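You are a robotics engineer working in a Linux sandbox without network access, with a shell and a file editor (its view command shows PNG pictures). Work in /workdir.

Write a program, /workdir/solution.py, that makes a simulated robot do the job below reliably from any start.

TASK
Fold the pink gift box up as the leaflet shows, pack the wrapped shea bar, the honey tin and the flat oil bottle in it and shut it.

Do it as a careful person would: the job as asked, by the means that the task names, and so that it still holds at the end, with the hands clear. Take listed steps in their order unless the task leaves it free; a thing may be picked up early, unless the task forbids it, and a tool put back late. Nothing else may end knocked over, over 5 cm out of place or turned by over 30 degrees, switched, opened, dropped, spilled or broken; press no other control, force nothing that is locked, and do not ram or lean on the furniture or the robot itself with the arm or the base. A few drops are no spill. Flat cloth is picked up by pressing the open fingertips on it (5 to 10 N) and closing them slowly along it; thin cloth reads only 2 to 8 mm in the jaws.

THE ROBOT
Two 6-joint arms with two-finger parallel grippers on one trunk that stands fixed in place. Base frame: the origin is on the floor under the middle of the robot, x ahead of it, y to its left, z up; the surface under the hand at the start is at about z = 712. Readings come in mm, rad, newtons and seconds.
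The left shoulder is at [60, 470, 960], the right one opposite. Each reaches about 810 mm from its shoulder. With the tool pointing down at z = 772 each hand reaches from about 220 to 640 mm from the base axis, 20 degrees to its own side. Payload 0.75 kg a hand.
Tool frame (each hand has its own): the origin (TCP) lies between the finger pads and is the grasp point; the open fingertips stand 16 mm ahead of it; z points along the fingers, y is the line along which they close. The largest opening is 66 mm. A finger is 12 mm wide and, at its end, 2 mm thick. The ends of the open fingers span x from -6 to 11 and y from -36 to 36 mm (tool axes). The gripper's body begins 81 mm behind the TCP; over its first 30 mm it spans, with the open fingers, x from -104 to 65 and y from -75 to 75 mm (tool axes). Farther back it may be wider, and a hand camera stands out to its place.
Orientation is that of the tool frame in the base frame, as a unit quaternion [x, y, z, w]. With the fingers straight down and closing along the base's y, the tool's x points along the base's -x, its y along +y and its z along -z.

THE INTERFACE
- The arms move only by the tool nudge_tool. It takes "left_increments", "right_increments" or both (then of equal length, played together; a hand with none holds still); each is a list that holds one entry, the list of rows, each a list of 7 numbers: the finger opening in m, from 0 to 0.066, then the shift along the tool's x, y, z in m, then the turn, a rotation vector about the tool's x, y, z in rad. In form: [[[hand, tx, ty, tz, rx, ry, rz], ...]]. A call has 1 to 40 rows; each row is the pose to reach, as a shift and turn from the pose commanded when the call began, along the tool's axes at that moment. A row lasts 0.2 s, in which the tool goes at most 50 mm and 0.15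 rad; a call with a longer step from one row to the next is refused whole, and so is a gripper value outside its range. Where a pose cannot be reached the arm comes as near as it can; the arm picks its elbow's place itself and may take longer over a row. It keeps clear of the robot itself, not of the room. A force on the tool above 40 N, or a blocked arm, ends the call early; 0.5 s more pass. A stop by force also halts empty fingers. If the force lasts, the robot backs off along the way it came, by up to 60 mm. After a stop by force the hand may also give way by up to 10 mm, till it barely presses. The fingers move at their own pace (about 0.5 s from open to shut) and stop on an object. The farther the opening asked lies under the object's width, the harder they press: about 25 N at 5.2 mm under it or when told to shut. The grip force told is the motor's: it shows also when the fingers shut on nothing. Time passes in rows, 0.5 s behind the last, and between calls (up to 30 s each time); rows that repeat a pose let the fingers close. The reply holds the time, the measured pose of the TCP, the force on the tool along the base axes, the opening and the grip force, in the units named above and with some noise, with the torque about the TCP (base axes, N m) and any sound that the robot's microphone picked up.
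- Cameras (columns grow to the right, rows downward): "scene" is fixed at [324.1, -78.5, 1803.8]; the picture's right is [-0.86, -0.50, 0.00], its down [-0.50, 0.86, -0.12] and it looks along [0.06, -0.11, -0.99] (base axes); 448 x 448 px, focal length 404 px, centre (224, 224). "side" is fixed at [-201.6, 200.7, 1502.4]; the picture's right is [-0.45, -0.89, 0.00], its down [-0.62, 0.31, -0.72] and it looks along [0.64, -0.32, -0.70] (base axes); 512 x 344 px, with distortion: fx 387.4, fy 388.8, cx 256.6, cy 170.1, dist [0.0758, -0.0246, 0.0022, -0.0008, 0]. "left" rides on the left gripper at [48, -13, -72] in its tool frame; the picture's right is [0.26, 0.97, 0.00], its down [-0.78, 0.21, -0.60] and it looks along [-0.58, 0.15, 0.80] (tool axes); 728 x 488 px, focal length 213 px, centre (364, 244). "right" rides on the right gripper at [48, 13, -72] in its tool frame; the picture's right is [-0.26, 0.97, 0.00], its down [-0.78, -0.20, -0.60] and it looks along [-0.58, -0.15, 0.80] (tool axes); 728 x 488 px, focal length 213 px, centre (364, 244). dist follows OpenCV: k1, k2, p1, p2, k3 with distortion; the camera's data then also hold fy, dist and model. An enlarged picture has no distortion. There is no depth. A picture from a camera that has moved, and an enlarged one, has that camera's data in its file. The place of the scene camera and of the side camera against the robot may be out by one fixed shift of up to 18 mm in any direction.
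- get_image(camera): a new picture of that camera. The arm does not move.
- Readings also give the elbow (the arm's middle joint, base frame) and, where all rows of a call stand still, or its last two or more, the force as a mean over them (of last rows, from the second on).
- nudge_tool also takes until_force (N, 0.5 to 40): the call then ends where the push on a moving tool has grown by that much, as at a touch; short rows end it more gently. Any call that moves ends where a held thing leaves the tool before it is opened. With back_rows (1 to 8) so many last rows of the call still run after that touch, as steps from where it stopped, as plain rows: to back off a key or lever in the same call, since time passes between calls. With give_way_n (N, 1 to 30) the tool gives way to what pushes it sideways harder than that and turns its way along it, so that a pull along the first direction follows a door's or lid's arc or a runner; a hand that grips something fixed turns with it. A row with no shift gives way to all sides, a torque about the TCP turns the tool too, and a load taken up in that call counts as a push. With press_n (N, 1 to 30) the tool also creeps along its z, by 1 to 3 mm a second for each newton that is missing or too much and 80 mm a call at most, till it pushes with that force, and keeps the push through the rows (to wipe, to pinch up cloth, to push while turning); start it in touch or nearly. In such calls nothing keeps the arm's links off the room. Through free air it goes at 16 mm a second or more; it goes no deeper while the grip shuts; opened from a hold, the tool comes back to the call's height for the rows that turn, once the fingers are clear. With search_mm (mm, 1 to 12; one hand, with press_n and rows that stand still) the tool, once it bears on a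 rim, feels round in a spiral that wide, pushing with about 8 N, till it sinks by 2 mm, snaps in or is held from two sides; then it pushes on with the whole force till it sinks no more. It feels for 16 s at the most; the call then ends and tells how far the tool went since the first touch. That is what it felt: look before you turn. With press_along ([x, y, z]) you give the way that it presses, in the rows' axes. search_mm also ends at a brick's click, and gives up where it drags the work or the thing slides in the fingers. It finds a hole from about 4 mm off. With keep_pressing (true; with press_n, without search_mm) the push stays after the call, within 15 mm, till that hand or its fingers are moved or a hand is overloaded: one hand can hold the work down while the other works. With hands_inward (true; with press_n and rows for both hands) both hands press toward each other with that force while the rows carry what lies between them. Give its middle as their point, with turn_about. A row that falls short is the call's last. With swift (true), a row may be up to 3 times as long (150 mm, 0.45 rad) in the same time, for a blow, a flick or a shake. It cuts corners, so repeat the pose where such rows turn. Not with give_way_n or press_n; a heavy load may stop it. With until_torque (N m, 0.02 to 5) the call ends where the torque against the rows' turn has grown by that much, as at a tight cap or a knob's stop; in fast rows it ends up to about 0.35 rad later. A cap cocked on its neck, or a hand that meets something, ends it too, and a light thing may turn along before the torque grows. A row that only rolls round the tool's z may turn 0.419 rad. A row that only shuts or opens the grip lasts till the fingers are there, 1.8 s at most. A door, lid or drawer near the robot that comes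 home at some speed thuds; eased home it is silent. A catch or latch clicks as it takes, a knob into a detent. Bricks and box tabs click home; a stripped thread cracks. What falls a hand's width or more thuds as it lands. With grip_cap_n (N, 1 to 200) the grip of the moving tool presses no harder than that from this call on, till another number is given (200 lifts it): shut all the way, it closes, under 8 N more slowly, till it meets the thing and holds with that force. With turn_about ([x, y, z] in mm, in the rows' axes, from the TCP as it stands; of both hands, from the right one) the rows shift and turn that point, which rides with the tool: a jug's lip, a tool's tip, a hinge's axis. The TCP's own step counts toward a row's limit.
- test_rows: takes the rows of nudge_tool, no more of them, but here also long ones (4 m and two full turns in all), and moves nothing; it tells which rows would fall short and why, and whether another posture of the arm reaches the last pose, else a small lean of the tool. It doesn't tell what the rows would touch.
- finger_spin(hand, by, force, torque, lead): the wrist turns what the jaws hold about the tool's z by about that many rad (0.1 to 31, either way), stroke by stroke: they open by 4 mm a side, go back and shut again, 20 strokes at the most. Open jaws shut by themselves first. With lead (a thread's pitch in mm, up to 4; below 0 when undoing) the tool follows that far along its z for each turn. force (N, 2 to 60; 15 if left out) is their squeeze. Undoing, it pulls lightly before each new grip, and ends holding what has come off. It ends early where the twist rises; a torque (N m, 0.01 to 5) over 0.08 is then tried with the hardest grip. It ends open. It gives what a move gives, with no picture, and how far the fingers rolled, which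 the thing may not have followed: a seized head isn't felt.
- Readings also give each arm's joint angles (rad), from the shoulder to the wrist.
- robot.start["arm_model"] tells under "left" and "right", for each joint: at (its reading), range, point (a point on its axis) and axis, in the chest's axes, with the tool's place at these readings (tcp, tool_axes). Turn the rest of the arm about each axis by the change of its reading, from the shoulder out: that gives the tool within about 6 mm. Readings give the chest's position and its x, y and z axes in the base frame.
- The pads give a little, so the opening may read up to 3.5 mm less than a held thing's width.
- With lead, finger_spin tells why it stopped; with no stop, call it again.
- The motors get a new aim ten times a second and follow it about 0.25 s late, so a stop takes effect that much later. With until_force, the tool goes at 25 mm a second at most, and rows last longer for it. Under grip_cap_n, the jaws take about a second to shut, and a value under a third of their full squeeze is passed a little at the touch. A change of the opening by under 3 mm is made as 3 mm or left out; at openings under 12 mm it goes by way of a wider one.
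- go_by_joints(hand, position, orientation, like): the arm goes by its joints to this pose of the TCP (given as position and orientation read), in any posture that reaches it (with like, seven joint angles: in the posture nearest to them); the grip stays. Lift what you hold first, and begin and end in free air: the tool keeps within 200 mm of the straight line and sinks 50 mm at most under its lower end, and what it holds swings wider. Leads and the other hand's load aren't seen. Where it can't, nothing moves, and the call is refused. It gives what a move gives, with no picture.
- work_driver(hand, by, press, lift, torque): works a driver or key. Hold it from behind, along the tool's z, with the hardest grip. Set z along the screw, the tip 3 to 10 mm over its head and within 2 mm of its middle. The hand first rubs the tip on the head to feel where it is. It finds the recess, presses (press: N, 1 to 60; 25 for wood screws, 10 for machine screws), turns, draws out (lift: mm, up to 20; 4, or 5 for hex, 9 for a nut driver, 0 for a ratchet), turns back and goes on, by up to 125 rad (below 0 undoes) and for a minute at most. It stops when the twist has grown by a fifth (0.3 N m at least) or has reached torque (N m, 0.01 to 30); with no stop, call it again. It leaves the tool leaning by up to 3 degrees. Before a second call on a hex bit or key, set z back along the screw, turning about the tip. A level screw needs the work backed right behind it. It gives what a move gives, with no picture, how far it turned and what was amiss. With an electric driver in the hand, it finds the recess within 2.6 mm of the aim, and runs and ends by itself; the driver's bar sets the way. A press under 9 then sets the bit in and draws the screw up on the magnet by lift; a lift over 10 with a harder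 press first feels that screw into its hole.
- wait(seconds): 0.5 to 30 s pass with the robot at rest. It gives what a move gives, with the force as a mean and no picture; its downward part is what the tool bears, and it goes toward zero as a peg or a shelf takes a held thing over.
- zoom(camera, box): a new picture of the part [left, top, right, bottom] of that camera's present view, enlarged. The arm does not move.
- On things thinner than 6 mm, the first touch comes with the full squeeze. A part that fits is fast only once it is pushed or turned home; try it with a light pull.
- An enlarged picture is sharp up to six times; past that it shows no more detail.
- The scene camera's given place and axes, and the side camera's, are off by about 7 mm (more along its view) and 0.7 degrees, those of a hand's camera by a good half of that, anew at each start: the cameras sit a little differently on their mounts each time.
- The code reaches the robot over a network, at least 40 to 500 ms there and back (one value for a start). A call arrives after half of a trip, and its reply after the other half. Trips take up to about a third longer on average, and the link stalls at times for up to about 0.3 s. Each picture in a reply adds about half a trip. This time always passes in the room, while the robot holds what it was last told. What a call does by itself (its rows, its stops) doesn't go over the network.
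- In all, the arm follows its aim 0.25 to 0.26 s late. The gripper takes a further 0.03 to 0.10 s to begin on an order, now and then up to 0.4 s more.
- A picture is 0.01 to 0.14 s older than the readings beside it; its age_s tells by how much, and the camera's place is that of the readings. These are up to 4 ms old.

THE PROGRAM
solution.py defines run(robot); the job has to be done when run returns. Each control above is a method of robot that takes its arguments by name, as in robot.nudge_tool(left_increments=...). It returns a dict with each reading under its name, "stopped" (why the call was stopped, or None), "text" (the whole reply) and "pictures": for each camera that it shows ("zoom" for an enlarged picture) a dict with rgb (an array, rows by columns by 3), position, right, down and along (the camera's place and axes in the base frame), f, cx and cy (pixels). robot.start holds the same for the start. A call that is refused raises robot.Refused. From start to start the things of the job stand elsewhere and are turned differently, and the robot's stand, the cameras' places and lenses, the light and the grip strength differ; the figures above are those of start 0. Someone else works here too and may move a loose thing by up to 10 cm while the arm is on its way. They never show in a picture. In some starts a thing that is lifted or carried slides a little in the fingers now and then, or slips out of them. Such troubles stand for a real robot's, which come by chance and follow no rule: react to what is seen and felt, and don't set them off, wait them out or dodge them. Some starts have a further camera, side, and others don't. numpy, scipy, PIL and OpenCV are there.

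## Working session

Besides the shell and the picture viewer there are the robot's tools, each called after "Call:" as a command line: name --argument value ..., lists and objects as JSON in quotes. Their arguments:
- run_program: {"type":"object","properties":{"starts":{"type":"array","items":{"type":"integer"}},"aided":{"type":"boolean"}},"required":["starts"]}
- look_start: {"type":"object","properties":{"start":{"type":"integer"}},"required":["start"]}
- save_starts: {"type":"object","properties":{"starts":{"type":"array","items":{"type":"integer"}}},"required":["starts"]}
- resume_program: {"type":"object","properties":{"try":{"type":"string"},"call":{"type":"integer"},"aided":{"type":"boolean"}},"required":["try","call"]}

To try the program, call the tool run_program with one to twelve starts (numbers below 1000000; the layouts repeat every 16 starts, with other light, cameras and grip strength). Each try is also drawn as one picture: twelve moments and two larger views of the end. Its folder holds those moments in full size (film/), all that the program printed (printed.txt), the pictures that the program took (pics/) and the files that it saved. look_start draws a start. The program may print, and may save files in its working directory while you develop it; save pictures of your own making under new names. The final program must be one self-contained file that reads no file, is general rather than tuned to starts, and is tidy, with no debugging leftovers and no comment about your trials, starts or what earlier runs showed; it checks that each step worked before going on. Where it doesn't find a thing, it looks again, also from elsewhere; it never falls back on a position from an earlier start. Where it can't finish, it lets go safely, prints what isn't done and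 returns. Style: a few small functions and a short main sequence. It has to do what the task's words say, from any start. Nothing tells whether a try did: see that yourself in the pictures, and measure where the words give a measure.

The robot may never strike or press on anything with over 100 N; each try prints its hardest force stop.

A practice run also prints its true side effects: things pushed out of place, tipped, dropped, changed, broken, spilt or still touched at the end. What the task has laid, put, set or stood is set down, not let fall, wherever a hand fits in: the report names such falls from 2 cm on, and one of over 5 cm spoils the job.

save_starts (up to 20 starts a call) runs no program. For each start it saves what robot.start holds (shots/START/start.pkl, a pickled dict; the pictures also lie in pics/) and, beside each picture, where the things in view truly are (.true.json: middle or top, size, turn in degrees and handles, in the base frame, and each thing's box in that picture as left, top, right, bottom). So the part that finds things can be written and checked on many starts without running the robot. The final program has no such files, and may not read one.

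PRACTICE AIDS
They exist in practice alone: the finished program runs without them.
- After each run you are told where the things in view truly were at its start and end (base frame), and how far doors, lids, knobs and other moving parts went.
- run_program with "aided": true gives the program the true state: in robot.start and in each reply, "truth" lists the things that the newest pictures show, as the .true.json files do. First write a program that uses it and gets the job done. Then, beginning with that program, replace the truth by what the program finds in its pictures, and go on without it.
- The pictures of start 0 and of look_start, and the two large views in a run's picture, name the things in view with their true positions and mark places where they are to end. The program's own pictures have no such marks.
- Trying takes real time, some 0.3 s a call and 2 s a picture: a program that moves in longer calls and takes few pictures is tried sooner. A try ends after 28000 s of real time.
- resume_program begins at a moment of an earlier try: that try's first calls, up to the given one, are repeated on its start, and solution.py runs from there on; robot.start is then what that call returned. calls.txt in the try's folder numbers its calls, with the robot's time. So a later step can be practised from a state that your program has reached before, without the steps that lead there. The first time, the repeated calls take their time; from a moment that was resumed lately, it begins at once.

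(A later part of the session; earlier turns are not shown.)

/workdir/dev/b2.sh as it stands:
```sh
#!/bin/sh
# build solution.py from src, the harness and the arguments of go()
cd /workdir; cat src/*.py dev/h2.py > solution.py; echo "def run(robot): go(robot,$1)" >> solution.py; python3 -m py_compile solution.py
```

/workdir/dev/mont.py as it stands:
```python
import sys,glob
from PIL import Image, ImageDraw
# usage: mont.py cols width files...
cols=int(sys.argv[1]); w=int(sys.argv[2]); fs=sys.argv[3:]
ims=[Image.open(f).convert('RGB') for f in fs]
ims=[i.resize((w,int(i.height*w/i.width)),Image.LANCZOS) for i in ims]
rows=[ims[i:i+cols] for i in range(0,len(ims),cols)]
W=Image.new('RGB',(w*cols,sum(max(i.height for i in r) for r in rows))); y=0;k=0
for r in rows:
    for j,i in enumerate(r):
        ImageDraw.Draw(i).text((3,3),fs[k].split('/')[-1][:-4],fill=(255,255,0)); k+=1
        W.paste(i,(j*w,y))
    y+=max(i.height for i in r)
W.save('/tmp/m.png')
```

```bash
cd /workdir; cat src/f_rig.py src/g_look.py src/z_main.py; cat dev/h2.py; cat dev/l2.sh
```

```text
# ---- Moving ----------------------------------------------------------------------------------------------------------

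class Rig:
    """Both arms, the cameras, and what is known about the box and the things to pack."""

    def __init__(self, robot):
        self.robot = robot
        self.left, self.right = self.arms = Arm("left", robot.start), Arm("right", robot.start)
        self.scene = View(robot.start["pictures"]["scene"])
        self.tracker, self.items, self.clicks = Tracker(self.arms), gifts(), 0

    @property
    def box(self):
        return self.tracker.box

    def other(self, arm):
        return self.right if arm is self.left else self.left

    def leeway(self, arm, path):
        """How well a path keeps within the arm's reach and clear of the other hand; below zero if it does not."""
        return min(arm.room(path), (gap(path, [self.other(arm).aim]) - 15) / 300)

    def call(self, tool, **arguments):
        reply = getattr(self.robot, tool)(**arguments)
        self.clicks += reply["text"].count("click")
        if "left_position" in reply:
            for arm in self.arms:
                arm.update(reply)
        return reply

    def play(self, paths, **options):
        """Runs the arms along their paths together."""
        count = max(len(path) for path in paths.values())
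        plans = {arm: arm.commands(path + path[-1:] * (count - len(path))) for arm, path in paths.items()}
        rows = {arm: [arm.told] for arm in paths}
        for step in range(count):
            parts = max(rows_between(rows[arm][-1], plans[arm][step], 48, 0.145) for arm in paths)
            for arm in paths:
                rows[arm] += between(rows[arm][-1], plans[arm][step], parts)
        for first in range(1, max(map(len, rows.values())), 40):
            for arm in paths:
                p0, R0 = arm.told[:2]
                options[arm.name + "_increments"] = [[
                    [float(np.clip(grip, 0, 66)) / 1000, *((p - p0) @ R0 / 1000).tolist(), *turn_of(R0.T @ R).tolist()]
                    for p, R, grip in rows[arm][first:first + 40]]]
            reply = self.call("nudge_tool", **options)
            for arm in paths:
                arm.told, arm.aim = rows[arm][:first + 40][-1], paths[arm][-1]
                arm.sure &= "out of reach" not in reply["text"]
            if reply["stopped"]:
                for arm in self.arms:
                    arm.rest_here()
                    arm.push = 0 * UP
                raise Stopped(reply["stopped"])

    def move(self, arm, tip=None, R=None, grip=None, speed=30, hold=0, **options):
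        path = arm.line(tip, R, grip, speed)
        self.play({arm: path + path[-1:] * hold}, **options)

    def resync(self, arm):
        """Gives the motors a known aim again, in free air."""
        if arm.room([arm.aim]) > 0.1:
            p, R = arm.told[:2]
            self.call("go_by_joints", hand=arm.name, position=p.tolist(), like=np.insert(arm.q, 2, 0).tolist(),
                      orientation=Rotation.from_matrix(R).as_quat().tolist())
            arm.sure = True

    def travel(self, arm, tip, R, grip=None, over=None):
        """Goes up, across above the box, and down to a pose."""
        if arm.push.any():
            self.withdraw(arm)
        over = over or max(self.box.rims()[:, 2].max() + 40, TABLE + 70)
        start, end = np.r_[arm.aim[0][:2], max(over, arm.aim[0][2])], np.r_[tip[:2], max(over, tip[2])]
        path = arm.line(start) + arm.across(start, end, R, arm.aim[2] if grip is None else grip)
        if not arm.sure or arm.trail() > 7:
            self.play({arm: path})
            self.resync(arm)
            path = [arm.aim]
        self.play({arm: path + arm.line(tip, R, start=path[-1], speed=20)})

    def follow(self, arm, path, most=25):
        """Follows a path against a springy load, pushing the harder the farther the fingertips trail."""
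        for first in range(0, len(path), 2):
            self.play({arm: path[first:first + 2]})
            J = arm.effect(arm.q, arm.aim[0])[:3, :6]
            arm.push = arm.push + 0.8 * np.linalg.solve(J / STIFFNESS @ J.T + 0.3 * np.eye(3), arm.aim[0] - arm.pose()[0])
            arm.push = arm.push * min(1, most / max(np.linalg.norm(arm.push), 1))

    def guarded(self, arm, path, rows=3):
        """Follows a path and stops if something holds the hand back."""
        for first in range(0, len(path), rows):
            self.play({arm: path[first:first + rows]})
            if arm.trail() > 14:
                raise Stopped(f"the {arm.name} hand was held back")

    def touch(self, arm, tip, R, grip, force=3):
        """Lowers the hand onto what lies at that pose; returns the shift to where it was met."""
        self.move(arm, tip + 7 * UP, R, grip, speed=15)
        arm.push = -force * UP
        self.move(arm, tip, speed=4, hold=1)
        return (arm.pose()[0] - tip) * UP

    def press(self, arm, tip, R, grip, force):
        """Goes to what lies at that pose and stays pressed on it."""
        self.travel(arm, tip + 10 * UP - 20 * R[:, 2], R, grip)
        rise = self.touch(arm, tip, R, grip)
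        arm.push = -force * UP
        self.move(arm, tip + rise, hold=1)

    def withdraw(self, arm, grip=None):
        """Eases off, opens as far as told and draws the fingers back along themselves."""
        arm.push = 0 * UP
        self.move(arm, grip=grip, hold=0 if grip is None else 2)
        self.move(arm, spared(arm.aim[0] - 28 * arm.aim[1][:, 2], arm.aim[1], 3), speed=12)

    def park(self, *arms):
        """Takes hands out of each other's way and out of the scene camera's view."""
        for arm in arms:
            tip = np.array([260, 400 * arm.side, 1000])
            if np.linalg.norm(arm.aim[0] - tip) > 40:
                self.travel(arm, tip, lean(90 * arm.side, 0, 90 * arm.side))

    def let_go(self):
        """Frees both hands from whatever they touch and takes them away."""
        for _ in range(3):
            with suppress(Stopped, self.robot.Refused):
                for arm in sorted(self.arms, key=lambda arm: arm.push.any()):
                    arm.rest_here()
                    arm.push = 0 * UP
                    self.move(arm, arm.aim[0] + 3 * UP, grip=min(66, arm.width + 14), hold=2)
                    self.move(arm, spared(arm.aim[0] + 20 * UP - 15 * arm.aim[1][:, 2], arm.aim[1], 12), grip=66, speed=5)
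                return self.park(*self.arms)

    def picture(self, arm):
        return View(self.call("get_image", camera=arm.name)["pictures"][arm.name], arm)

    def overview(self, x, y, half):
        """An enlarged picture of a part of the table from the scene camera, with the hands out of its way."""
        self.park(*self.arms)
        size = self.scene.rgb.shape[0]
        half = min(half * self.scene.f / (self.scene.position[2] - TABLE), size / 2)
        corner = np.clip(self.scene.project(np.array([x, y, TABLE])) - half, 0, size - 2 * half)
        reply = self.call("zoom", camera="scene", box=[int(edge) for edge in (*corner, *(corner + 2 * half))])
        view = View(reply["pictures"]["zoom"])
        self.tracker.place(view)
        return view


# ---- Looking ---------------------------------------------------------------------------------------------------------

LEANS = np.array([lean(side, tilt, roll) for tilt in (0, 20, 40) for side in range(0, 360, 45 if tilt else 360)
                  for roll in range(0, 360, 30)])


def outlook(arm, target, far, swing, tilt, roll):
    """The pose from which a hand's camera sees a target from that far, above its fingers."""
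    R = lean(azimuth(arm.points[1] - target) + swing, tilt, roll)
    return target - R @ (far * unit([-0.08, 0, 1]) + arm.eye), R, 0


def in_sight(arm, eye, points):
    """For each lean of the hand, the share of the points that show above the fingers."""
    x, y, z = ((points - eye) @ LEANS).T
    rise = (0.97 * x - 0.26 * arm.side * y) / np.maximum(z, 1)
    return np.mean((-0.38 < rise) & (rise < 0.2) & (abs(y) < 1.2 * z) & past_deck(eye, points - eye)[:, None], axis=0)


def outlooks(rig, arm, wanted, around, slant=0 * UP):
    """Poses within reach that show the wanted points at about that slant, and many of those around; the best first."""
    effort, rated = 0.1 * np.linalg.norm(turn_of(arm.aim[1].T @ LEANS), axis=1), []
    for far, x, y in product((400, 340, 280), (0, -0.3, 0.3), (0, -0.3, 0.3)):
        eye = wanted.mean(0) + far * unit(UP + slant + [x, y, 0])
        merits = 2 * in_sight(arm, eye, wanted) + 1.5 * in_sight(arm, eye, around) - effort
        merits -= 3 * abs(slant[:2] @ [x, y]) + 0.3 * np.hypot(x, y) + far / 600
        rated += [(merit, (eye - R @ arm.eye, R, 0)) for merit, R in zip(merits, LEANS)]
    return (pose for _, pose in sorted(rated, key=lambda entry: -entry[0])
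            if arm.stretch(pose) < 0.97 and gap([pose], [rig.other(arm).aim]) > 50 and arm.room([pose]) > 0.1)


def view_of(rig, arm, wanted, around, slant=0 * UP, choice=0):
    """Takes a picture of the wanted points from the best pose, or from a later choice."""
    poses = list(islice(outlooks(rig, arm, wanted, around, slant), choice + 1))
    if not poses:
        raise Failed(f"the {arm.name} camera cannot be brought there")
    rig.travel(arm, *poses[-1])
    return rig.picture(arm)


def find_box(rig):
    """Searches the whole table for the box, with the scene camera and, failing that, with the hands' cameras."""
    for arm in (None, rig.right, rig.left):
        if arm:
            rig.park(rig.other(arm))
            rig.travel(arm, *outlook(arm, np.array([380, 100 * arm.side - 100, TABLE]), 450, 0, 25, 90 * arm.side))
        view = rig.picture(arm) if arm else rig.overview(400, -120, 420)
        rig.tracker.search(view, range(0, 360, 4))
        if rig.tracker.fit([view]):
            return
    raise Failed("the box is not to be seen")


def look(rig, arm, *loose):
    """Measures anew where the box lies and how far the named creases stand; returns the box."""
    for choice in (0, 20, 0, 50):
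        box = rig.box
        faces = dict(zip(box.frames(), box.faces()[::2]))
        wanted = np.vstack([faces[name] for name in loose or faces])
        way = loose and box.way(*((-1, 0) if "lid" in loose else PANELS[loose[0]][2]))
        slants = [-0.7 * way, 0.45 * way] if loose else [0 * UP]
        views = [view_of(rig, arm, wanted, box.rims()[::8], slant, choice) for slant in slants]
        rig.tracker.loosen(loose)
        if rig.tracker.update(views, loose):
            return rig.box
        if choice == 20:
            find_box(rig)
    raise Failed("the box's edges are not to be made out")


def calibrate(rig):
    """Finds the flat blank, and learns from views of it how far each arm's readings are off."""
    find_box(rig)
    for arm in rig.arms:
        seen = 0
        for far, swing, tilt, roll in ((380, 0, 20, 90), (300, 35, 35, 180), (300, -35, 35, 270), (330, 0, 25, 0),
                                       (260, -20, 15, 225), (260, 20, 15, 45), (340, 0, 30, 315), (340, 0, 25, 135)):
            target = rig.box.at(0, 60) + [0, 60 * arm.side, 0]
            poses = [outlook(arm, target, far, swing, tilt + more, roll) for more in (0, 10, 20)]
            poses = [pose for pose in poses if arm.room([pose]) > 0.1]
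            if poses and seen < 6:
                rig.travel(arm, *poses[0])
                seen += rig.tracker.update([rig.picture(arm)])
        if seen < 3:
            raise Failed(f"the {arm.name} camera does not show the blank")
        rig.park(arm)


def find_items(rig):
    """Finds the things from above, and those that don't show there with the left hand's camera."""
    view = rig.overview(440, 10, 400)
    rig.tracker.loosen(())
    rig.tracker.update([view])
    missing = [item for item in rig.items if not item.find(view, np.array([450, 10]), 320, rig.items)]
    for spot in ((380, 130), (380, -20), (550, 130), (530, -20), (400, -170)):
        if missing:
            target = np.array([*spot, TABLE])
            closer = view_of(rig, rig.left, target[None], target + [(x, y, 0) for x, y in disc(90)])
            missing = [item for item in missing if not item.find(closer, target, 160, rig.items)]
    if missing:
        raise Failed(f"the {missing[0].name} is not to be seen")
    return view


# ---- The job ---------------------------------------------------------------------------------------------------------

STEPS = [(calibrate, "finding the blank"), (clear_the_way, "making room for the blank"),
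         (fetch_blank, "bringing the blank within reach"), (fold_sides, "raising the sides"),
         (fold_ears, "turning the ears in"), (lock_front, "locking the front wall"),
         (crease_lid, "creasing the lid's wings and flap"), (raise_back, "raising the back wall"),
         (pack, "packing the gifts"), (shut_lid, "shutting the lid")]


def attempt(rig, step, what):
    """Does a step, letting go and beginning it anew if it fails; returns whether it got done."""
    for _ in range(6):
        try:
            step(rig)
            return True
        except (Failed, rig.robot.Refused, ValueError) as trouble:
            print(f"Trouble {what}: {trouble}")
            rig.let_go()
    return False


def run(robot):
    rig = Rig(robot)
    for done, (step, what) in enumerate(STEPS):
        if not attempt(rig, step, what):
            print("Not done: " + ", ".join(what for _, what in STEPS[done:]))
            return
    rig.park(*rig.arms)
    print("The box is folded, packed and shut.")

# ---------------------------------------------------------------- development harness
import builtins,pickle,re,sys,time,traceback
np.set_printoptions(precision=1, suppress=True, linewidth=220)
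_LOG=open('log.txt','w'); _LOG2=open('log2.txt','w')
def log2(*a,**k): builtins.print(*a,**k,file=_LOG2,flush=True)
def print(*a,**k): builtins.print(*a,**k,file=_LOG,flush=True); log2(*a,**k)
SHORT={('side',-1):('left side','LS'),('side',1):('right side','RS'),('ear',-1,-1):('left front ear','LFE'),('ear',1,-1):('right front ear','RFE'),('ear',-1,1):('left back ear','LBE'),('ear',1,1):('right back ear','RBE'),'front':('front wall','FW'),'top':('wall top','WT'),'inner':('inner wall','IW'),'back':('back wall','BW'),'lid':('lid','LID'),'flap':('lid flap','FLAP'),('wing',-1):('left lid wing','LW'),('wing',1):('right lid wing','RW')}
D=dict(n=0,clock=0,seen={},last={},step=0); _T0=time.time()
def tang(k):
    t=D['seen'].get('pink gift box '+SHORT[k][0]); return t and t['now']
def tr(full=True):
    b=D['seen'].get('pink gift box'); cur={}
    if b: cur['box']='(%d %d %d y%d t%d)'%(*b['centre'],b['yaw'],b['tilt'])
    cur.update({k:'%s=%d'%(v[1],round(tang(k))) for k,v in SHORT.items() if tang(k) is not None})
    for k in('honey tin','flat oil bottle','wrapped shea bar'):
        t=D['seen'].get(k)
        if t and not full: cur[k]='%s(%d %d %d y%d t%d)'%(k.split()[-1],*t['centre'],t.get('yaw',0),t.get('tilt',0))
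    last=D['last']
    if not full: D['last']=cur
    return ' '.join(v for k,v in cur.items() if (full and not v.endswith('=0')) or (not full and last.get(k)!=v))
def save(g):
    d=dict(D=D,state=g.tracker.state,cov=g.tracker.cov,arms=[a.__dict__ for a in g.arms],items=[(i.place,i.yaw,i.boxed) for i in g.items],
           rest={k:v for k,v in g.__dict__.items() if isinstance(v,(int,float,bool,tuple)) and k!='arms'})
    with open('states.pkl','ab') as f: pickle.dump(d,f)
_call=Rig.call
def call(g,tool,**k):
    try: r=_call(g,tool,**k)
    except g.robot.Refused as e: D['n']+=1; print('   REFUSED',tool,e); raise
    D['n']+=1; D['clock']=r.get('clock',D['clock']); D['seen'].update({x['name']:x for x in r.get('truth') or []})
    m=[l for l in r['text'].split('\n') if not re.match('clock|left_|right_|chest |(left|right) joints allow|[0-9.]+ times|taken|stopped in|stops so far|$',l)]
    if m and tool not in('zoom','get_image'): print('   TEXT',D['n'],[l[:150] for l in m])
    return r
Rig.call=call
_play=Rig.play
def play(g,paths,**o):
    try: _play(g,paths,**o)
    finally:
        for a in paths:
            p,R=a.pose(); b=g.box; f=sys._getframe(1); names=[]
            while len(names)<2: 
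                if f.f_code.co_name not in('move','wrapped'): names.append(f.f_code.co_name)
                f=f.f_back
            log2(D['n'],a.name[0].upper(),'%.0fs'%D['clock'],'/'.join(names),(p-b.origin)@b.R,'e',(p-a.aim[0])@b.R,'F',np.round(a.force).astype(int),'w',a.width,'%.0fN'%a.squeeze,tr(False))
Rig.play=play
_fit=Tracker.fit
def fit(T,view,loose=()):
    ok=_fit(T,view,loose); (log2 if ok else print)('   fit',D['n'],ok); return ok
Tracker.fit=fit
_update=Tracker.update
def update(T,views,loose=()):
    with open('looks.pkl','ab') as f: pickle.dump(dict(n=D['n'],state=T.state.copy(),cov=T.cov.copy(),loose=loose,truth={k:tang(k) for k in SHORT},box=D['seen'].get('pink gift box'),
        views=[(v.arm and v.arm.name,v.reading,v.given[0]) for v in views]),f)
    return _update(T,views,loose)
Tracker.update=update
_match=Item.match
def match(it,*a,**k):
    r=_match(it,*a,**k)
    if k.get('alone'): it.score=r[0]
    return r
Item.match=match
def est(g,loose):
    b=g.box; t=D['seen'].get('pink gift box'); s='(%d %d y%.0f)'%(*b.origin[:2],b.yaw)
    if t:
        s+=' err %s %.1f'%(b.origin[:2]-t['centre'][:2],(b.yaw-t['yaw']+180)%360-180)
    for k in CREASES:
        if k in loose or (tang(k) is not None and abs(tang(k)-b.angles[k])>6): s+=' %s=%.0f'%(SHORT[k][1],b.angles[k])+('/%.0f'%tang(k) if tang(k) is not None else '')
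    return s
def wrap(name):
    f=globals()[name]
    def wrapped(g,*a,**k):
        save(g); n=D['n']; lab=' '.join(x.name.split()[-1] if isinstance(x,(Arm,Item)) else SHORT[x][1] if isinstance(x,(str,tuple)) and all(isinstance(y,(str,int)) for y in x) and x in SHORT else '%.0f'%x if isinstance(x,(int,float)) else '' for x in a)
        try: r=f(g,*a,**k)
        except Exception as e: print(n,name,lab,'RAISED',repr(e)[:120],tr()); raise
        more=''
        if name=='look': more=est(g,a[1:])
        elif name in('find_items','take','set_down','drag'):
            for i in g.items if name=='find_items' else [x for x in a if isinstance(x,Item)]:
                t=D['seen'].get(i.name); more+=' %s s%.2f'%(i.name.split()[-1],getattr(i,'score',0))+(' %s%s t%d'%(np.round(t['centre']).astype(int),np.round(i.place-t['centre'][:2]).astype(int) if name!='set_down' else '',t.get('tilt',0)) if t else ' %s'%i.place)
            if name!='find_items': more+=' w%.1f'%a[0].width
        elif name in('press_tabs_home','roll_front_in','swing_lid','tuck_flap','press_lid'): more=tr()
        print(n,'%ds'%D['clock'],name,lab.strip(),more); return r
    globals()[name]=wrapped
for _n in 'look stroke crease pinch_and_lead take set_down drag hold roll_front_in press_tabs_home swing_lid tuck_flap find_items'.split(): wrap(_n)
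def resume(robot,run,n):
    f=open('/workdir/runs/%s/states.pkl'%run,'rb')
    while True:
        d=pickle.load(f)
        if d['D']['n']==n: break
    start=robot.start; first=pickle.load(open('/workdir/runs/%s/start.pkl'%run,'rb')); pickle.dump(first,open('start.pkl','wb'))
    class B: start=first
    g=Rig(B); g.robot=robot; g.__dict__.update(d['rest']); D.update(d['D']); k=len(d['state']); g.tracker.state[:k]=d['state']; g.tracker.cov[:k,:k]=d['cov']
    for a,x in zip(g.arms,d['arms']): a.__dict__.update({k:v for k,v in x.items() if k not in('error','range')})
    for i,x in zip(g.items,d['items']): i.place,i.yaw=x[:2]; i.boxed=x[-1] if len(x)>2 else False; i.score=0
    return g
def attempt(rig,step,what,tries=[4]):
    for _ in range(tries[0]):
        try: step(rig); return True
        except (Failed,rig.robot.Refused) as t: print('Trouble',what,str(t)[:100]); rig.let_go()
    return False
def go(robot,frm=None,until=99,step=None,tries=2):
    attempt.__defaults__[0][0]=tries
    if frm: g=resume(robot,*frm)
    else: pickle.dump(robot.start,open('start.pkl','wb')); g=Rig(robot); D['seen'].update({x['name']:x for x in robot.start.get('truth') or []})
    try:
        for i,(s,what) in enumerate(STEPS):
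            if (D['step'] if step is None else step)<=i<=until:
                D['step']=i; save(g); print('=====',i,s.__name__,'call',D['n'],'%ds'%D['clock'],'real %ds'%(time.time()-_T0),tr())
                if not attempt(g,s,what): print('GAVE UP'); break
        else: g.park(*g.arms)
    except Exception: print(traceback.format_exc())
    D['step']+=1; save(g); print('===== end call',D['n'],'%ds'%D['clock'],'real %ds'%(time.time()-_T0),tr())
def borrow(robot,run,n,**angles):
    """A rig at a moment of a try without harness, with the calibration of another try on the same start."""
    g=resume(robot,run,n); D['seen'].update({x['name']:x for x in robot.start.get('truth') or []})
    r=g.call('wait',seconds=0.5)
    for a in g.arms: a.push=0*UP; a.rest_here(); a.aim=(*a.aim[:2],a.width)
    for k,v in angles.items(): g.tracker.assume(k,v)
    return g
def finish(g,*steps,tries=3):
    attempt.__defaults__[0][0]=tries
    try:
        for s in steps:
            print('=====',s.__name__,'call',D['n'],tr()); save(g)
            if not attempt(g,s,s.__name__): print('GAVE UP'); break
    except Exception: print(traceback.format_exc())
    save(g); print('===== end call',D['n'],'%ds'%D['clock'],'real %ds'%(time.time()-_T0),tr())
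#!/bin/sh
# compact log2 of a run
grep -vE "travel|fit .* True" /workdir/runs/$1/log2.txt | sed -E 's/(tin|bottle|bar)\([^)]*\)?//g; s/ +/ /g' | cut -c1-${W:-170}
```

```bash
cd /workdir; ls pics | head -30; ls runs | head -30; ls runs/001* runs/001*/pics 2>/dev/null | head -40; cat src/h_carry.py
```

```text
002_start0
003_start15
004_start15
005_start15
005_start3
006_start15
006_start3
007_start15
008_start15
009_start15
010_start15
011_start15
012_start15
013_start15
014_start15
015_start15
016_start15
017_start15
018_start15
019_start15
020_start15
021_start15
022_start15
023_start15
024_start15
025_start15
026_start15
027_start15
028_start15
029_start15


# ---- Carrying --------------------------------------------------------------------------------------------------------

def grip_pose(place, yaw, tilt, sideways, grip):
    """Fingers on both sides of a thing on the table, tilted about the line along which they close."""
    R = spin(UP, yaw) @ spin([0, 1, 0], sideways) @ spin([1, 0, 0], tilt) @ axes(-UP, np.array([1, 0, 0]))
    return np.r_[place, TABLE + 13 + 0.3 * abs(sideways)] + 6 * R[:, 2], R, grip


def clearance(pose, points):
    """How far fingers and hand keep from the points, and the hand from low things on the table."""
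    tip, R, grip = pose
    x, y, z = ((points - tip) @ R).T
    fingers = np.max([z, abs(y) - grip / 2 - 2 + 0.4 * z, x - 8, 0.36 * z - x - 9], axis=0)
    body = np.max([z + 78, abs(y) - 75, x - 62, -x - 107], axis=0)
    return min(fingers.min(), body.min(), (tip + (BODY - TIP) @ R.T)[:, 2].min() - TABLE - 22)


def obstacles(rig, item):
    """Points on the box and on the other things to pack."""
    tops = [rim(other.footprint())[:, :3] + (TABLE + 20) * UP for other in rig.items if other is not item]
    return np.vstack([rig.box.rims(), *tops])


def best_grip(arm, item, place, yaw, tilt, sideways, points):
    """A pose within reach and clear of the points that holds the thing there, at any turn if none is given."""
    yaws = [yaw] if yaw is not None and item.symmetry > 1 else azimuth(arm.points[1][:2] - place) + np.arange(0, 180, 30)
    for side in sorted({0, sideways, -sideways}, key=abs):
        poses = [grip_pose(place, y + flip, tilt, side, item.width + 7) for y in yaws for flip in (0, 180)]
        poses = [pose for pose in poses if arm.stretch(pose) < 1 and clearance(pose, points) > -1]
        merits = [min(arm.room([pose, (pose[0] + 60 * UP, *pose[1:])]), 0.3, 0.1 + clearance(pose, points) / 50)
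                  for pose in poses]
        if max(merits, default=0) > 0.04:
            return poses[np.argmax(merits)]
    return None


def plan_move(rig, item, goals):
    """The arm and its poses at both ends for moving a thing to the first goal (place, turn) that the least tilt reaches."""
    points = obstacles(rig, item)
    tilts = sorted(product((0, 10, -10, 20, -20, 28, -28, 36, -36, 44), (0, 8)), key=lambda t: abs(t[0]) + 3 * t[1])
    for tilt, arm in product(tilts, rig.arms):
        pick = best_grip(arm, item, item.place, item.yaw, *tilt, points)
        for goal in goals if pick else ():
            put = best_grip(arm, item, *goal, *tilt, points)
            if put:
                return arm, pick, put
    return None


def sweep(box):
    """Points that the box covers on its way to the workplace, and where a finger comes at its front."""
    raised = Box(*SIDE_PLACE.origin[:2], SIDE_PLACE.yaw, {**box.angles, **dict.fromkeys(SIDES, 80)})
    boxes = [box.towards(SIDE_PLACE, share) for share in np.linspace(0, 1, 16)]
    boxes += [raised.towards(WORKPLACE, share) for share in (0.5, 1)]
    return np.vstack([b.cover() for b in boxes] + [WORKPLACE.at(x, -200)[:2] for x in (-54, 0)])


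def distance(a, b):
    """The least distance between two sets of points."""
    return np.linalg.norm(np.atleast_2d(a)[:, None] - b, axis=2).min()


def free_spots(rig, view, item, taken):
    """Goals on the bare table, away from the points taken and from the other things, the nearest first."""
    others = np.array([other.place for other in rig.items if other is not item])
    spots = [np.array(spot) for spot in product(range(260, 661, 20), range(-300, 281, 20))]
    spots = [spot for spot in spots if distance(spot, taken) > 68 and distance(spot, others) > 76]
    bare = view.bare(spots, 46)
    return [(spot, None) for spot in sorted(compress(spots, bare), key=lambda spot: np.linalg.norm(spot - item.place))]


def take(rig, arm, item, pose):
    """Makes sure from just above the thing that it still lies there, and grips it."""
    (tip, R, _), place, item.boxed = pose, item.place, False
    rig.travel(arm, tip + 48 * UP, R, 66)
    if not item.in_place(rig.picture(arm)):
        find_items(rig)
        if np.linalg.norm(item.place - place) > 5:
            raise Failed(f"the {item.name} is no longer where it was")
        rig.travel(arm, tip + 48 * UP, R, 66)
    rig.move(arm, tip + 28 * UP, R, min(66, item.width + 16), speed=12, hold=1)
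    rig.guarded(arm, arm.line(tip, speed=6), rows=6)
    rig.move(arm, grip=0, hold=5, grip_cap_n=14)
    if not -6 < arm.width - item.width < 4:
        raise Failed(f"the {item.name} is not in the fingers")


def hugging(path, points):
    """A path lifted just enough for the hand and what it holds to pass over the points."""
    def passes(tip, R, grip):
        under = points[np.linalg.norm((points - tip)[:, :2], axis=1) < 52, 2]
        return under.max(initial=TABLE) < tip[2] - 18 and clearance((tip, R, grip), points) > 0

    lifts = [next((z for z in range(0, 200, 5) if passes(tip + z * UP, R, grip)), 200) for tip, R, grip in path]
    steps = abs(np.arange(len(path))[:, None] - np.arange(len(path)))
    return [(tip + z * UP, R, grip) for z, (tip, R, grip) in zip((lifts - 12 * np.maximum(steps - 1, 0)).max(1), path)]


def set_down(rig, arm, item, pose):
    """Carries the thing low to its goal and lets go once it stands."""
    tip, R, grip = pose
    start, end = (np.r_[point[:2], TABLE + 30] for point in (arm.aim[0], tip))
    path = hugging([(start, *arm.aim[1:])] + arm.across(start, end, R, 0, speed=18), obstacles(rig, item))
    arm.push = 0 * UP
    rig.play({arm: arm.line(path[0][0], speed=7) + path + path[-1:]})
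    if abs(arm.width - item.width) > 7:
        raise Failed(f"the {item.name} has slipped from the fingers")
    item.boxed = (abs(rig.box.local(tip[:2])) < 80).all()
    tip = tip + item.boxed * CARD * UP
    rig.guarded(arm, arm.line(tip + 7 * UP, speed=8))
    if rig.touch(arm, tip, R, 0)[2] > 12:
        raise Stopped(f"the {item.name} has met something")
    arm.push = 0 * UP
    rig.move(arm, grip=grip, hold=3)
    rig.move(arm, arm.aim[0] + 30 * UP, speed=8)


def leaning(arm, point, ways, least):
    """The least lean from the given one on, towards the first side that allows it, at which the arm reaches a point."""
    poses = [lean(azimuth(way), tilt, roll) for way in ways for tilt in range(least, 46, 5) for roll in (180, 0)]
    return max(poses, key=lambda R: min(0.06, arm.room([(point + 40 * UP, R, 66), (point, R, 66)])))


def drag(rig, arm, point, way):
    """Slides what lies under a point a little way along the table, with the fingertips pressed on it and trailing."""
    rig.press(arm, point, leaning(arm, point, (way, arm.points[1] - point), 15), 20, 10)
    arm.push = arm.push + 6 * way  # what friction takes
    rig.move(arm, arm.aim[0] + 50 * way, speed=6)
    rig.withdraw(arm)


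def relocate(rig, view, item, goals):
    """Moves a thing to one of the goals or, where no grip reaches both, first to a handier place."""
    move = plan_move(rig, item, goals)
    if not move:
        spots = free_spots(rig, view, item, np.vstack([rig.box.cover(), item.place]))
        move = plan_move(rig, item, sorted(spots, key=lambda goal: np.linalg.norm(goal[0] - [400, 60]))[:60])
    if move:
        arm, pick, put = move
        take(rig, arm, item, pick)
        try:
            set_down(rig, arm, item, put)
        except Stopped:
            set_down(rig, arm, item, pick)
    else:
        arm = min(rig.arms, key=lambda arm: np.linalg.norm(arm.points[1][:2] - item.place))
        drag(rig, arm, np.r_[item.place, TABLE + 19], unit(np.r_[arm.points[1][:2] - item.place, 0]))


def clear_the_way(rig):
    """Sets aside the things that lie where the blank has to go."""
    for _ in range(8):
        view = find_items(rig)
        taken = sweep(rig.box)
        in_the_way = [item for item in rig.items if distance(rim(item.footprint())[:, :2], taken) < 22]
        if not in_the_way:
            return
        relocate(rig, view, in_the_way[0], free_spots(rig, view, in_the_way[0], taken))
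    raise Failed(f"the {in_the_way[0].name} stays in the way")
```

View /workdir/start0/pics/000_scene.png

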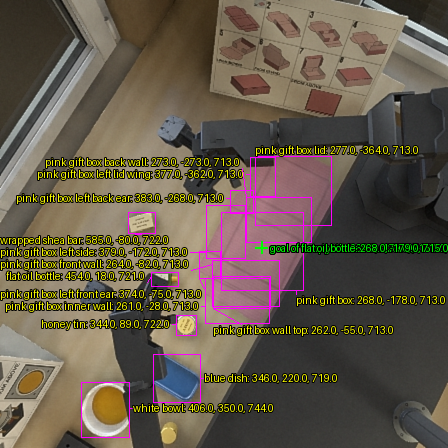

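```bash
cd /workdir; ls runs/002_start0 runs/002_start0/pics; ls runs/003_start15/pics | head
```

```text
runs/002_start0:
calls.txt
film
film.png
pics
printed.txt
solution.py

runs/002_start0/pics:
000_left.json
000_left.png
000_right.json
000_right.png
000_scene.json
000_scene.png
000_side.json
000_side.png
001_zoom.json
001_zoom.png
002_zoom.json
002_zoom.png
003_zoom.json
003_zoom.png
004_zoom.json
004_zoom.png
005_zoom.json
005_zoom.png
006_zoom.json
006_zoom.png
007_zoom.json
007_zoom.png
008_zoom.json
008_zoom.png
000_left.json
000_left.png
000_right.json
000_right.png
000_scene.json
000_scene.png
000_side.json
000_side.png
004_zoom.json
004_zoom.png
```

```bash
cd /workdir; python3 dev/mont.py 4 400 runs/002_start0/pics/00[1-8]_zoom.png
```

```text
(no output)
```

View /tmp/m.png

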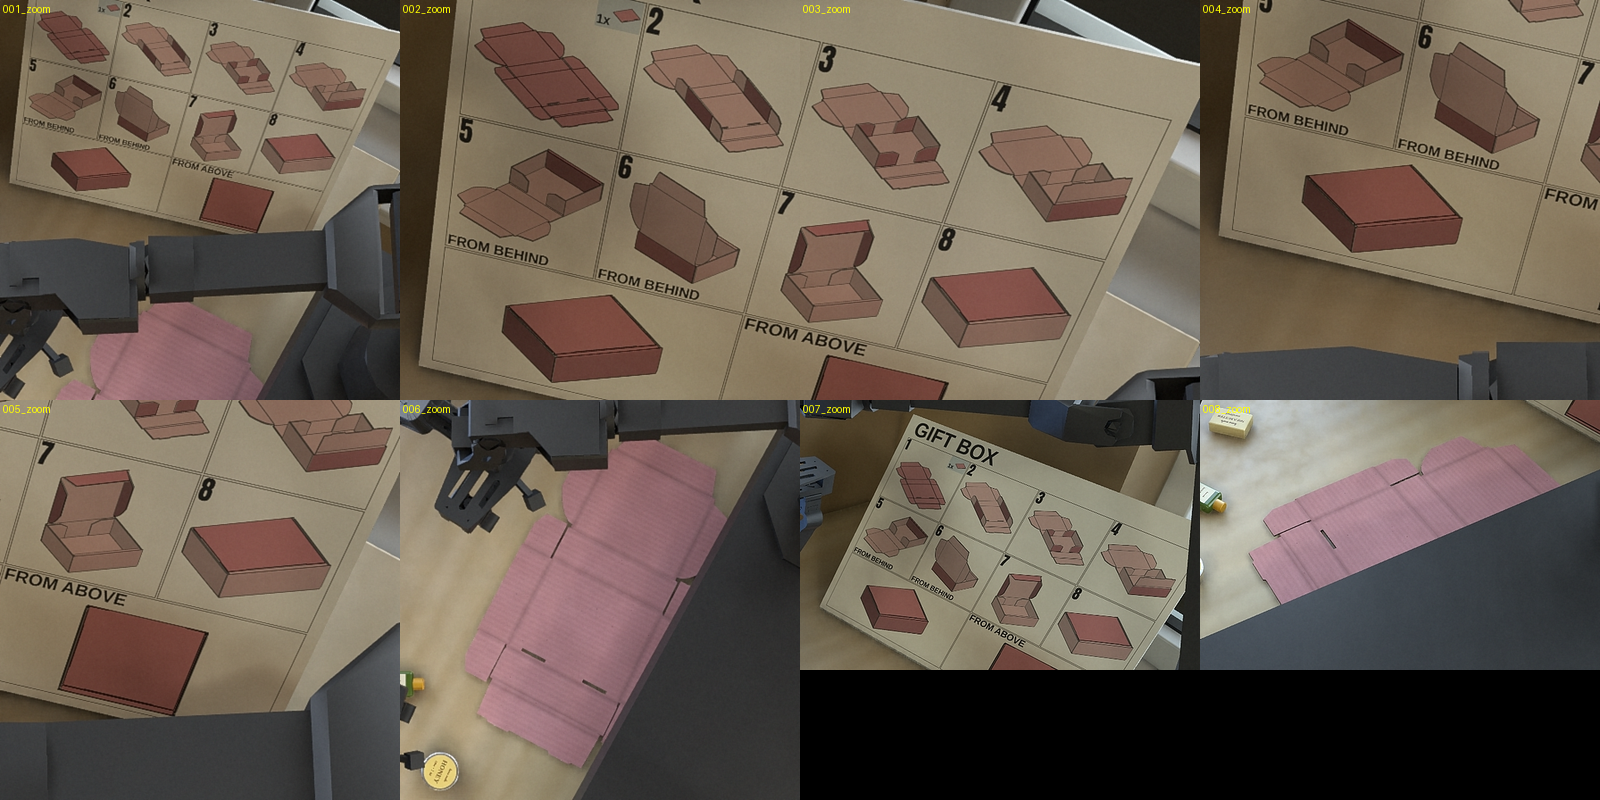

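```bash
cd /workdir; grep ===== runs/090_start1*/log.txt | cut -c1-200; dev/b2.sh "frm=('090_start115',807),step=9,until=9,tries=1"
```

```text
runs/090_start110/log.txt:===== 0 calibrate call 0 0s real 0s (375 -56 713 y153 t0)
runs/090_start110/log.txt:===== 1 clear_the_way call 37 105s real 47s (375 -56 713 y153 t0)
runs/090_start110/log.txt:===== 2 fetch_blank call 55 164s real 85s (375 -56 713 y153 t0)
runs/090_start110/log.txt:===== 3 fold_sides call 113 294s real 153s (382 -97 713 y179 t0) LS=61
runs/090_start110/log.txt:===== 4 fold_ears call 248 632s real 432s (378 -96 714 y178 t0) LS=85 RS=86 LFE=-7 RFE=-11 LBE=-7 RBE=-11
runs/090_start110/log.txt:===== 5 lock_front call 345 936s real 754s (360 -23 714 y179 t0) LS=85 RS=85 LFE=86 RFE=86 LBE=84 RBE=84 FW=1
runs/090_start110/log.txt:===== 6 crease_lid call 493 1242s real 1102s (383 -11 714 y-180 t0) LS=89 RS=89 LFE=90 RFE=90 LBE=84 RBE=82 FW=89 WT=87 IW=92
runs/090_start110/log.txt:===== 7 raise_back call 693 1709s real 1543s (379 -11 713 y177 t0) LS=89 RS=89 LFE=90 RFE=90 LBE=83 RBE=82 FW=89 WT=86 IW=94 FLAP=73 LW=91 RW=88
runs/090_start110/log.txt:===== 8 pack call 728 1825s real 1639s (379 -11 713 y177 t0) LS=89 RS=89 LFE=90 RFE=90 LBE=85 RBE=85 FW=89 WT=85 IW=94 BW=42 FLAP=73 LW=90 RW=88
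runs/090_start110/log.txt:===== 9 shut_lid call 799 2019s real 1749s (379 -11 713 y178 t0) LS=89 RS=89 LFE=90 RFE=90 LBE=85 RBE=85 FW=89 WT=85 IW=94 BW=42 FLAP=73 LW=90 RW=88
runs/090_start110/log.txt:===== end call 845 2147s real 1821s (379 -10 713 y178 t0) LS=89 RS=89 LFE=90 RFE=90 LBE=89 RBE=89 FW=89 WT=85 IW=94 BW=87 LID=91 FLAP=88 LW=89 RW=88
runs/090_start113/log.txt:===== 0 calibrate call 0 0s real 0s (341 -232 713 y-114 t0)
runs/090_start113/log.txt:===== 1 clear_the_way call 42 110s real 52s (341 -232 713 y-114 t0)
runs/090_start113/log.txt:===== 2 fetch_blank call 86 211s real 119s (341 -232 713 y-114 t0)
runs/090_start113/log.txt:===== 3 fold_sides call 162 414s real 230s (390 -97 714 y-180 t0) RS=59
runs/090_start113/log.txt:===== 4 fold_ears call 294 729s real 518s (379 -96 714 y177 t0) LS=84 RS=86 LFE=-1 RFE=-11 LBE=-1 RBE=-11
runs/090_start113/log.txt:===== 5 lock_front call 397 1040s real 884s (363 -16 714 y180 t0) LS=84 RS=85 LFE=85 RFE=84 LBE=85 RBE=84 FW=1
runs/090_start113/log.txt:===== 6 crease_lid call 551 1328s real 1213s (381 -6 713 y180 t0) LS=89 RS=89 LFE=90 RFE=90 LBE=84 RBE=84 FW=89 WT=86 IW=93
runs/090_start113/log.txt:===== 7 raise_back call 741 1741s real 1610s (379 -7 713 y179 t0) LS=89 RS=89 LFE=90 RFE=90 LBE=84 RBE=84 FW=89 WT=85 IW=94 FLAP=75 LW=90 RW=92
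runs/090_start113/log.txt:===== 8 pack call 776 1854s real 1699s (379 -6 713 y179 t0) LS=89 RS=89 LFE=90 RFE=90 LBE=85 RBE=85 FW=89 WT=85 IW=94 BW=42 FLAP=74 LW=90 RW=90
runs/090_start113/log.txt:===== 9 shut_lid call 868 2102s real 1850s (379 -7 713 y177 t0) LS=89 RS=89 LFE=90 RFE=90 LBE=85 RBE=85 FW=89 WT=85 IW=94 BW=39 FLAP=74 LW=90 RW=90
runs/090_start113/log.txt:===== end call 913 2222s real 1934s (379 -7 713 y177 t0) LS=89 RS=89 LFE=90 RFE=90 LBE=90 RBE=90 FW=89 WT=85 IW=94 BW=89 LID=91 FLAP=89 LW=90 RW=90
runs/090_start115/log.txt:===== 0 calibrate call 0 0s real 0s (354 -92 713 y180 t0)
runs/090_start115/log.txt:===== 1 clear_the_way call 35 107s real 47s (354 -92 713 y180 t0)
runs/090_start115/log.txt:===== 2 fetch_blank call 67 195s real 100s (354 -92 713 y180 t0)
runs/090_start115/log.txt:===== 3 fold_sides call 141 399s real 205s (376 -100 714 y-180 t0) LS=59
runs/090_start115/log.txt:===== 4 fold_ears call 274 750s real 514s (375 -99 714 y-180 t0) LS=84 RS=86 LFE=-2 RFE=-11 LBE=-2 RBE=-11
runs/090_start115/log.txt:===== 5 lock_front call 370 1063s real 863s (356 -22 714 y-180 t0) LS=83 RS=85 LFE=85 RFE=85 LBE=84 RBE=82 FW=1
runs/090_start115/log.txt:===== 6 crease_lid call 509 1358s real 1180s (378 -10 714 y-179 t0) LS=89 RS=89 LFE=90 RFE=90 LBE=84 RBE=82 FW=89 WT=88 IW=91
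runs/090_start115/log.txt:===== 7 raise_back call 701 1839s real 1619s (376 -10 713 y180 t0) LS=89 RS=89 LFE=90 RFE=90 LBE=83 RBE=82 FW=89 WT=88 IW=92 FLAP=77 LW=90 RW=89
runs/090_start115/log.txt:===== 8 pack call 736 1963s real 1713s (376 -10 713 y180 t0) LS=89 RS=89 LFE=90 RFE=90 LBE=85 RBE=85 FW=89 WT=87 IW=92 BW=43 FLAP=77 LW=90 RW=90
runs/090_start115/log.txt:===== 9 shut_lid call 807 2166s real 1824s (374 -9 713 y-180 t0) LS=89 RS=89 LFE=90 RFE=90 LBE=85 RBE=85 FW=89 WT=87 IW=92 BW=42 FLAP=77 LW=90 RW=90
runs/090_start115/log.txt:===== end call 853 2308s real 1921s (375 -9 713 y-180 t0) LS=89 RS=89 LFE=90 RFE=90 LBE=89 RBE=89 FW=89 WT=87 IW=92 BW=87 LID=90 FLAP=89 LW=89 RW=89
```

Call:
resume_program --try "090_start115" --call 807 --aided true

```text
start 115: the program ran to its end; ended at 2339 s after 54 calls; force stops 0; side effects: none; picture: runs/095_start115/film.png
truly, at the start (base frame, mm): pink gift box middle [354.0, -92.0, 713.0], turned 180.0 degrees; wrapped shea bar middle [573.0, 36.0, 722.0], turned 21.0 degrees; pink gift box inside top [354.0, -93.0, 715.0], turned 180.0 degrees; honey tin middle [335.0, 146.0, 722.0], turned -177.0 degrees; flat oil bottle middle [488.0, 104.0, 721.0], turned 157.0 degrees; blue dish middle [346.0, 270.0, 719.0], turned 0.0 degrees; white bowl middle [406.0, 400.0, 744.0], turned 0.0 degrees; pink gift box back wall middle [354.0, -187.0, 713.0], turned to -0.0 degrees (shut 90.0, open 0.0); pink gift box right side middle [243.0, -91.0, 713.0], turned to 0.0 degrees (shut 90.0, open 0.0); pink gift box right back ear middle [243.0, -186.0, 713.0], turned to 0.0 degrees (shut 90.0, open 0.0); pink gift box inner wall middle [355.0, 59.0, 713.0], turned to 0.0 degrees (shut 90.0,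 open 0.0); beeswax candle middle [246.0, 385.0, 732.0], turned 0.0 degrees; pink gift box front wall middle [355.0, 4.0, 713.0], turned to -0.0 degrees (shut 90.0, open 0.0); pink gift box left side middle [465.0, -92.0, 713.0], turned to 0.0 degrees (shut 90.0, open 0.0); pink gift box left back ear middle [464.0, -187.0, 713.0], turned to 0.0 degrees (shut 90.0, open 0.0); pink gift box lid middle [353.0, -278.0, 713.0], turned to -0.0 degrees (shut 90.0, open 0.0)
truly, at the end (base frame, mm): pink gift box middle [374.0, -9.0, 713.0], turned 180.0 degrees; wrapped shea bar middle [332.0, -35.0, 725.0], turned -90.0 degrees; pink gift box inside top [374.0, -10.0, 715.0], turned 180.0 degrees; honey tin middle [370.0, 17.0, 725.0], turned -124.0 degrees; flat oil bottle middle [417.0, -35.0, 724.0], turned -179.0 degrees; beeswax candle middle [246.0, 385.0, 732.0], turned 0.0 degrees; red candle cup middle [246.0, 465.0, 727.0], turned 0.0 degrees; white bowl middle [406.0, 400.0, 744.0], turned 0.0 degrees; blue dish middle [346.0, 270.0, 719.0], turned 0.0 degrees; copper spoon middle [246.0, 608.0, 720.0], turned 90.0 degrees; warmer base middle [396.0, 590.0, 722.0], turned -90.0 degrees; leaflet middle [483.0, -609.0, 845.0], turned -171.0 degrees; pink gift box right back ear middle [314.0, -77.0, 738.0], turned to 89.6 degrees (shut 90.0, open 0.0); pink gift box back wall middle [374.0, -80.0, 738.0], turned to 89.7 degrees (shut 90.0, open 0.0); pink gift box wall top middle [375.0, 60.0, 762.0], turned to 87.1 degrees (shut 90.0, open 0.0); pink gift box right front ear middle [317.0, 60.0, 738.0], turned to 89.6 degrees (shut 90.0, open 0.0)
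truly, parts that move: pink gift box back wall turns from 90 (shut) to 0 (open) degrees: -0 at the start, -0.7 to 90.6 on the way, 89.7 at the end; pink gift box right side turns from 90 (shut) to 0 (open) degrees: 0 at the start, 0 to 146.7 on the way, 89.2 at the end; pink gift box right back ear turns from 90 (shut) to 0 (open) degrees: 0 at the start, -27.9 to 134.9 on the way, 89.6 at the end; pink gift box inner wall turns from 90 (shut) to 0 (open) degrees: 0 at the start, 0 to 127.7 on the way, 92.1 at the end; pink gift box front wall turns from 90 (shut) to 0 (open) degrees: -0 at the start, -0.6 to 90.5 on the way, 89.4 at the end; pink gift box left side turns from 90 (shut) to 0 (open) degrees: 0 at the start, 0 to 141.8 on the way, 89.2 at the end; pink gift box left back ear turns from 90 (shut) to 0 (open) degrees: 0 at the start, -15.5 to 136.2 on the way, 89.6 at the end; pink gift box lid turns from 90 (shut) to 0 (open) degrees: -0 at the start, -0.7 to 91.2 on the way, 91.2 at the end
```

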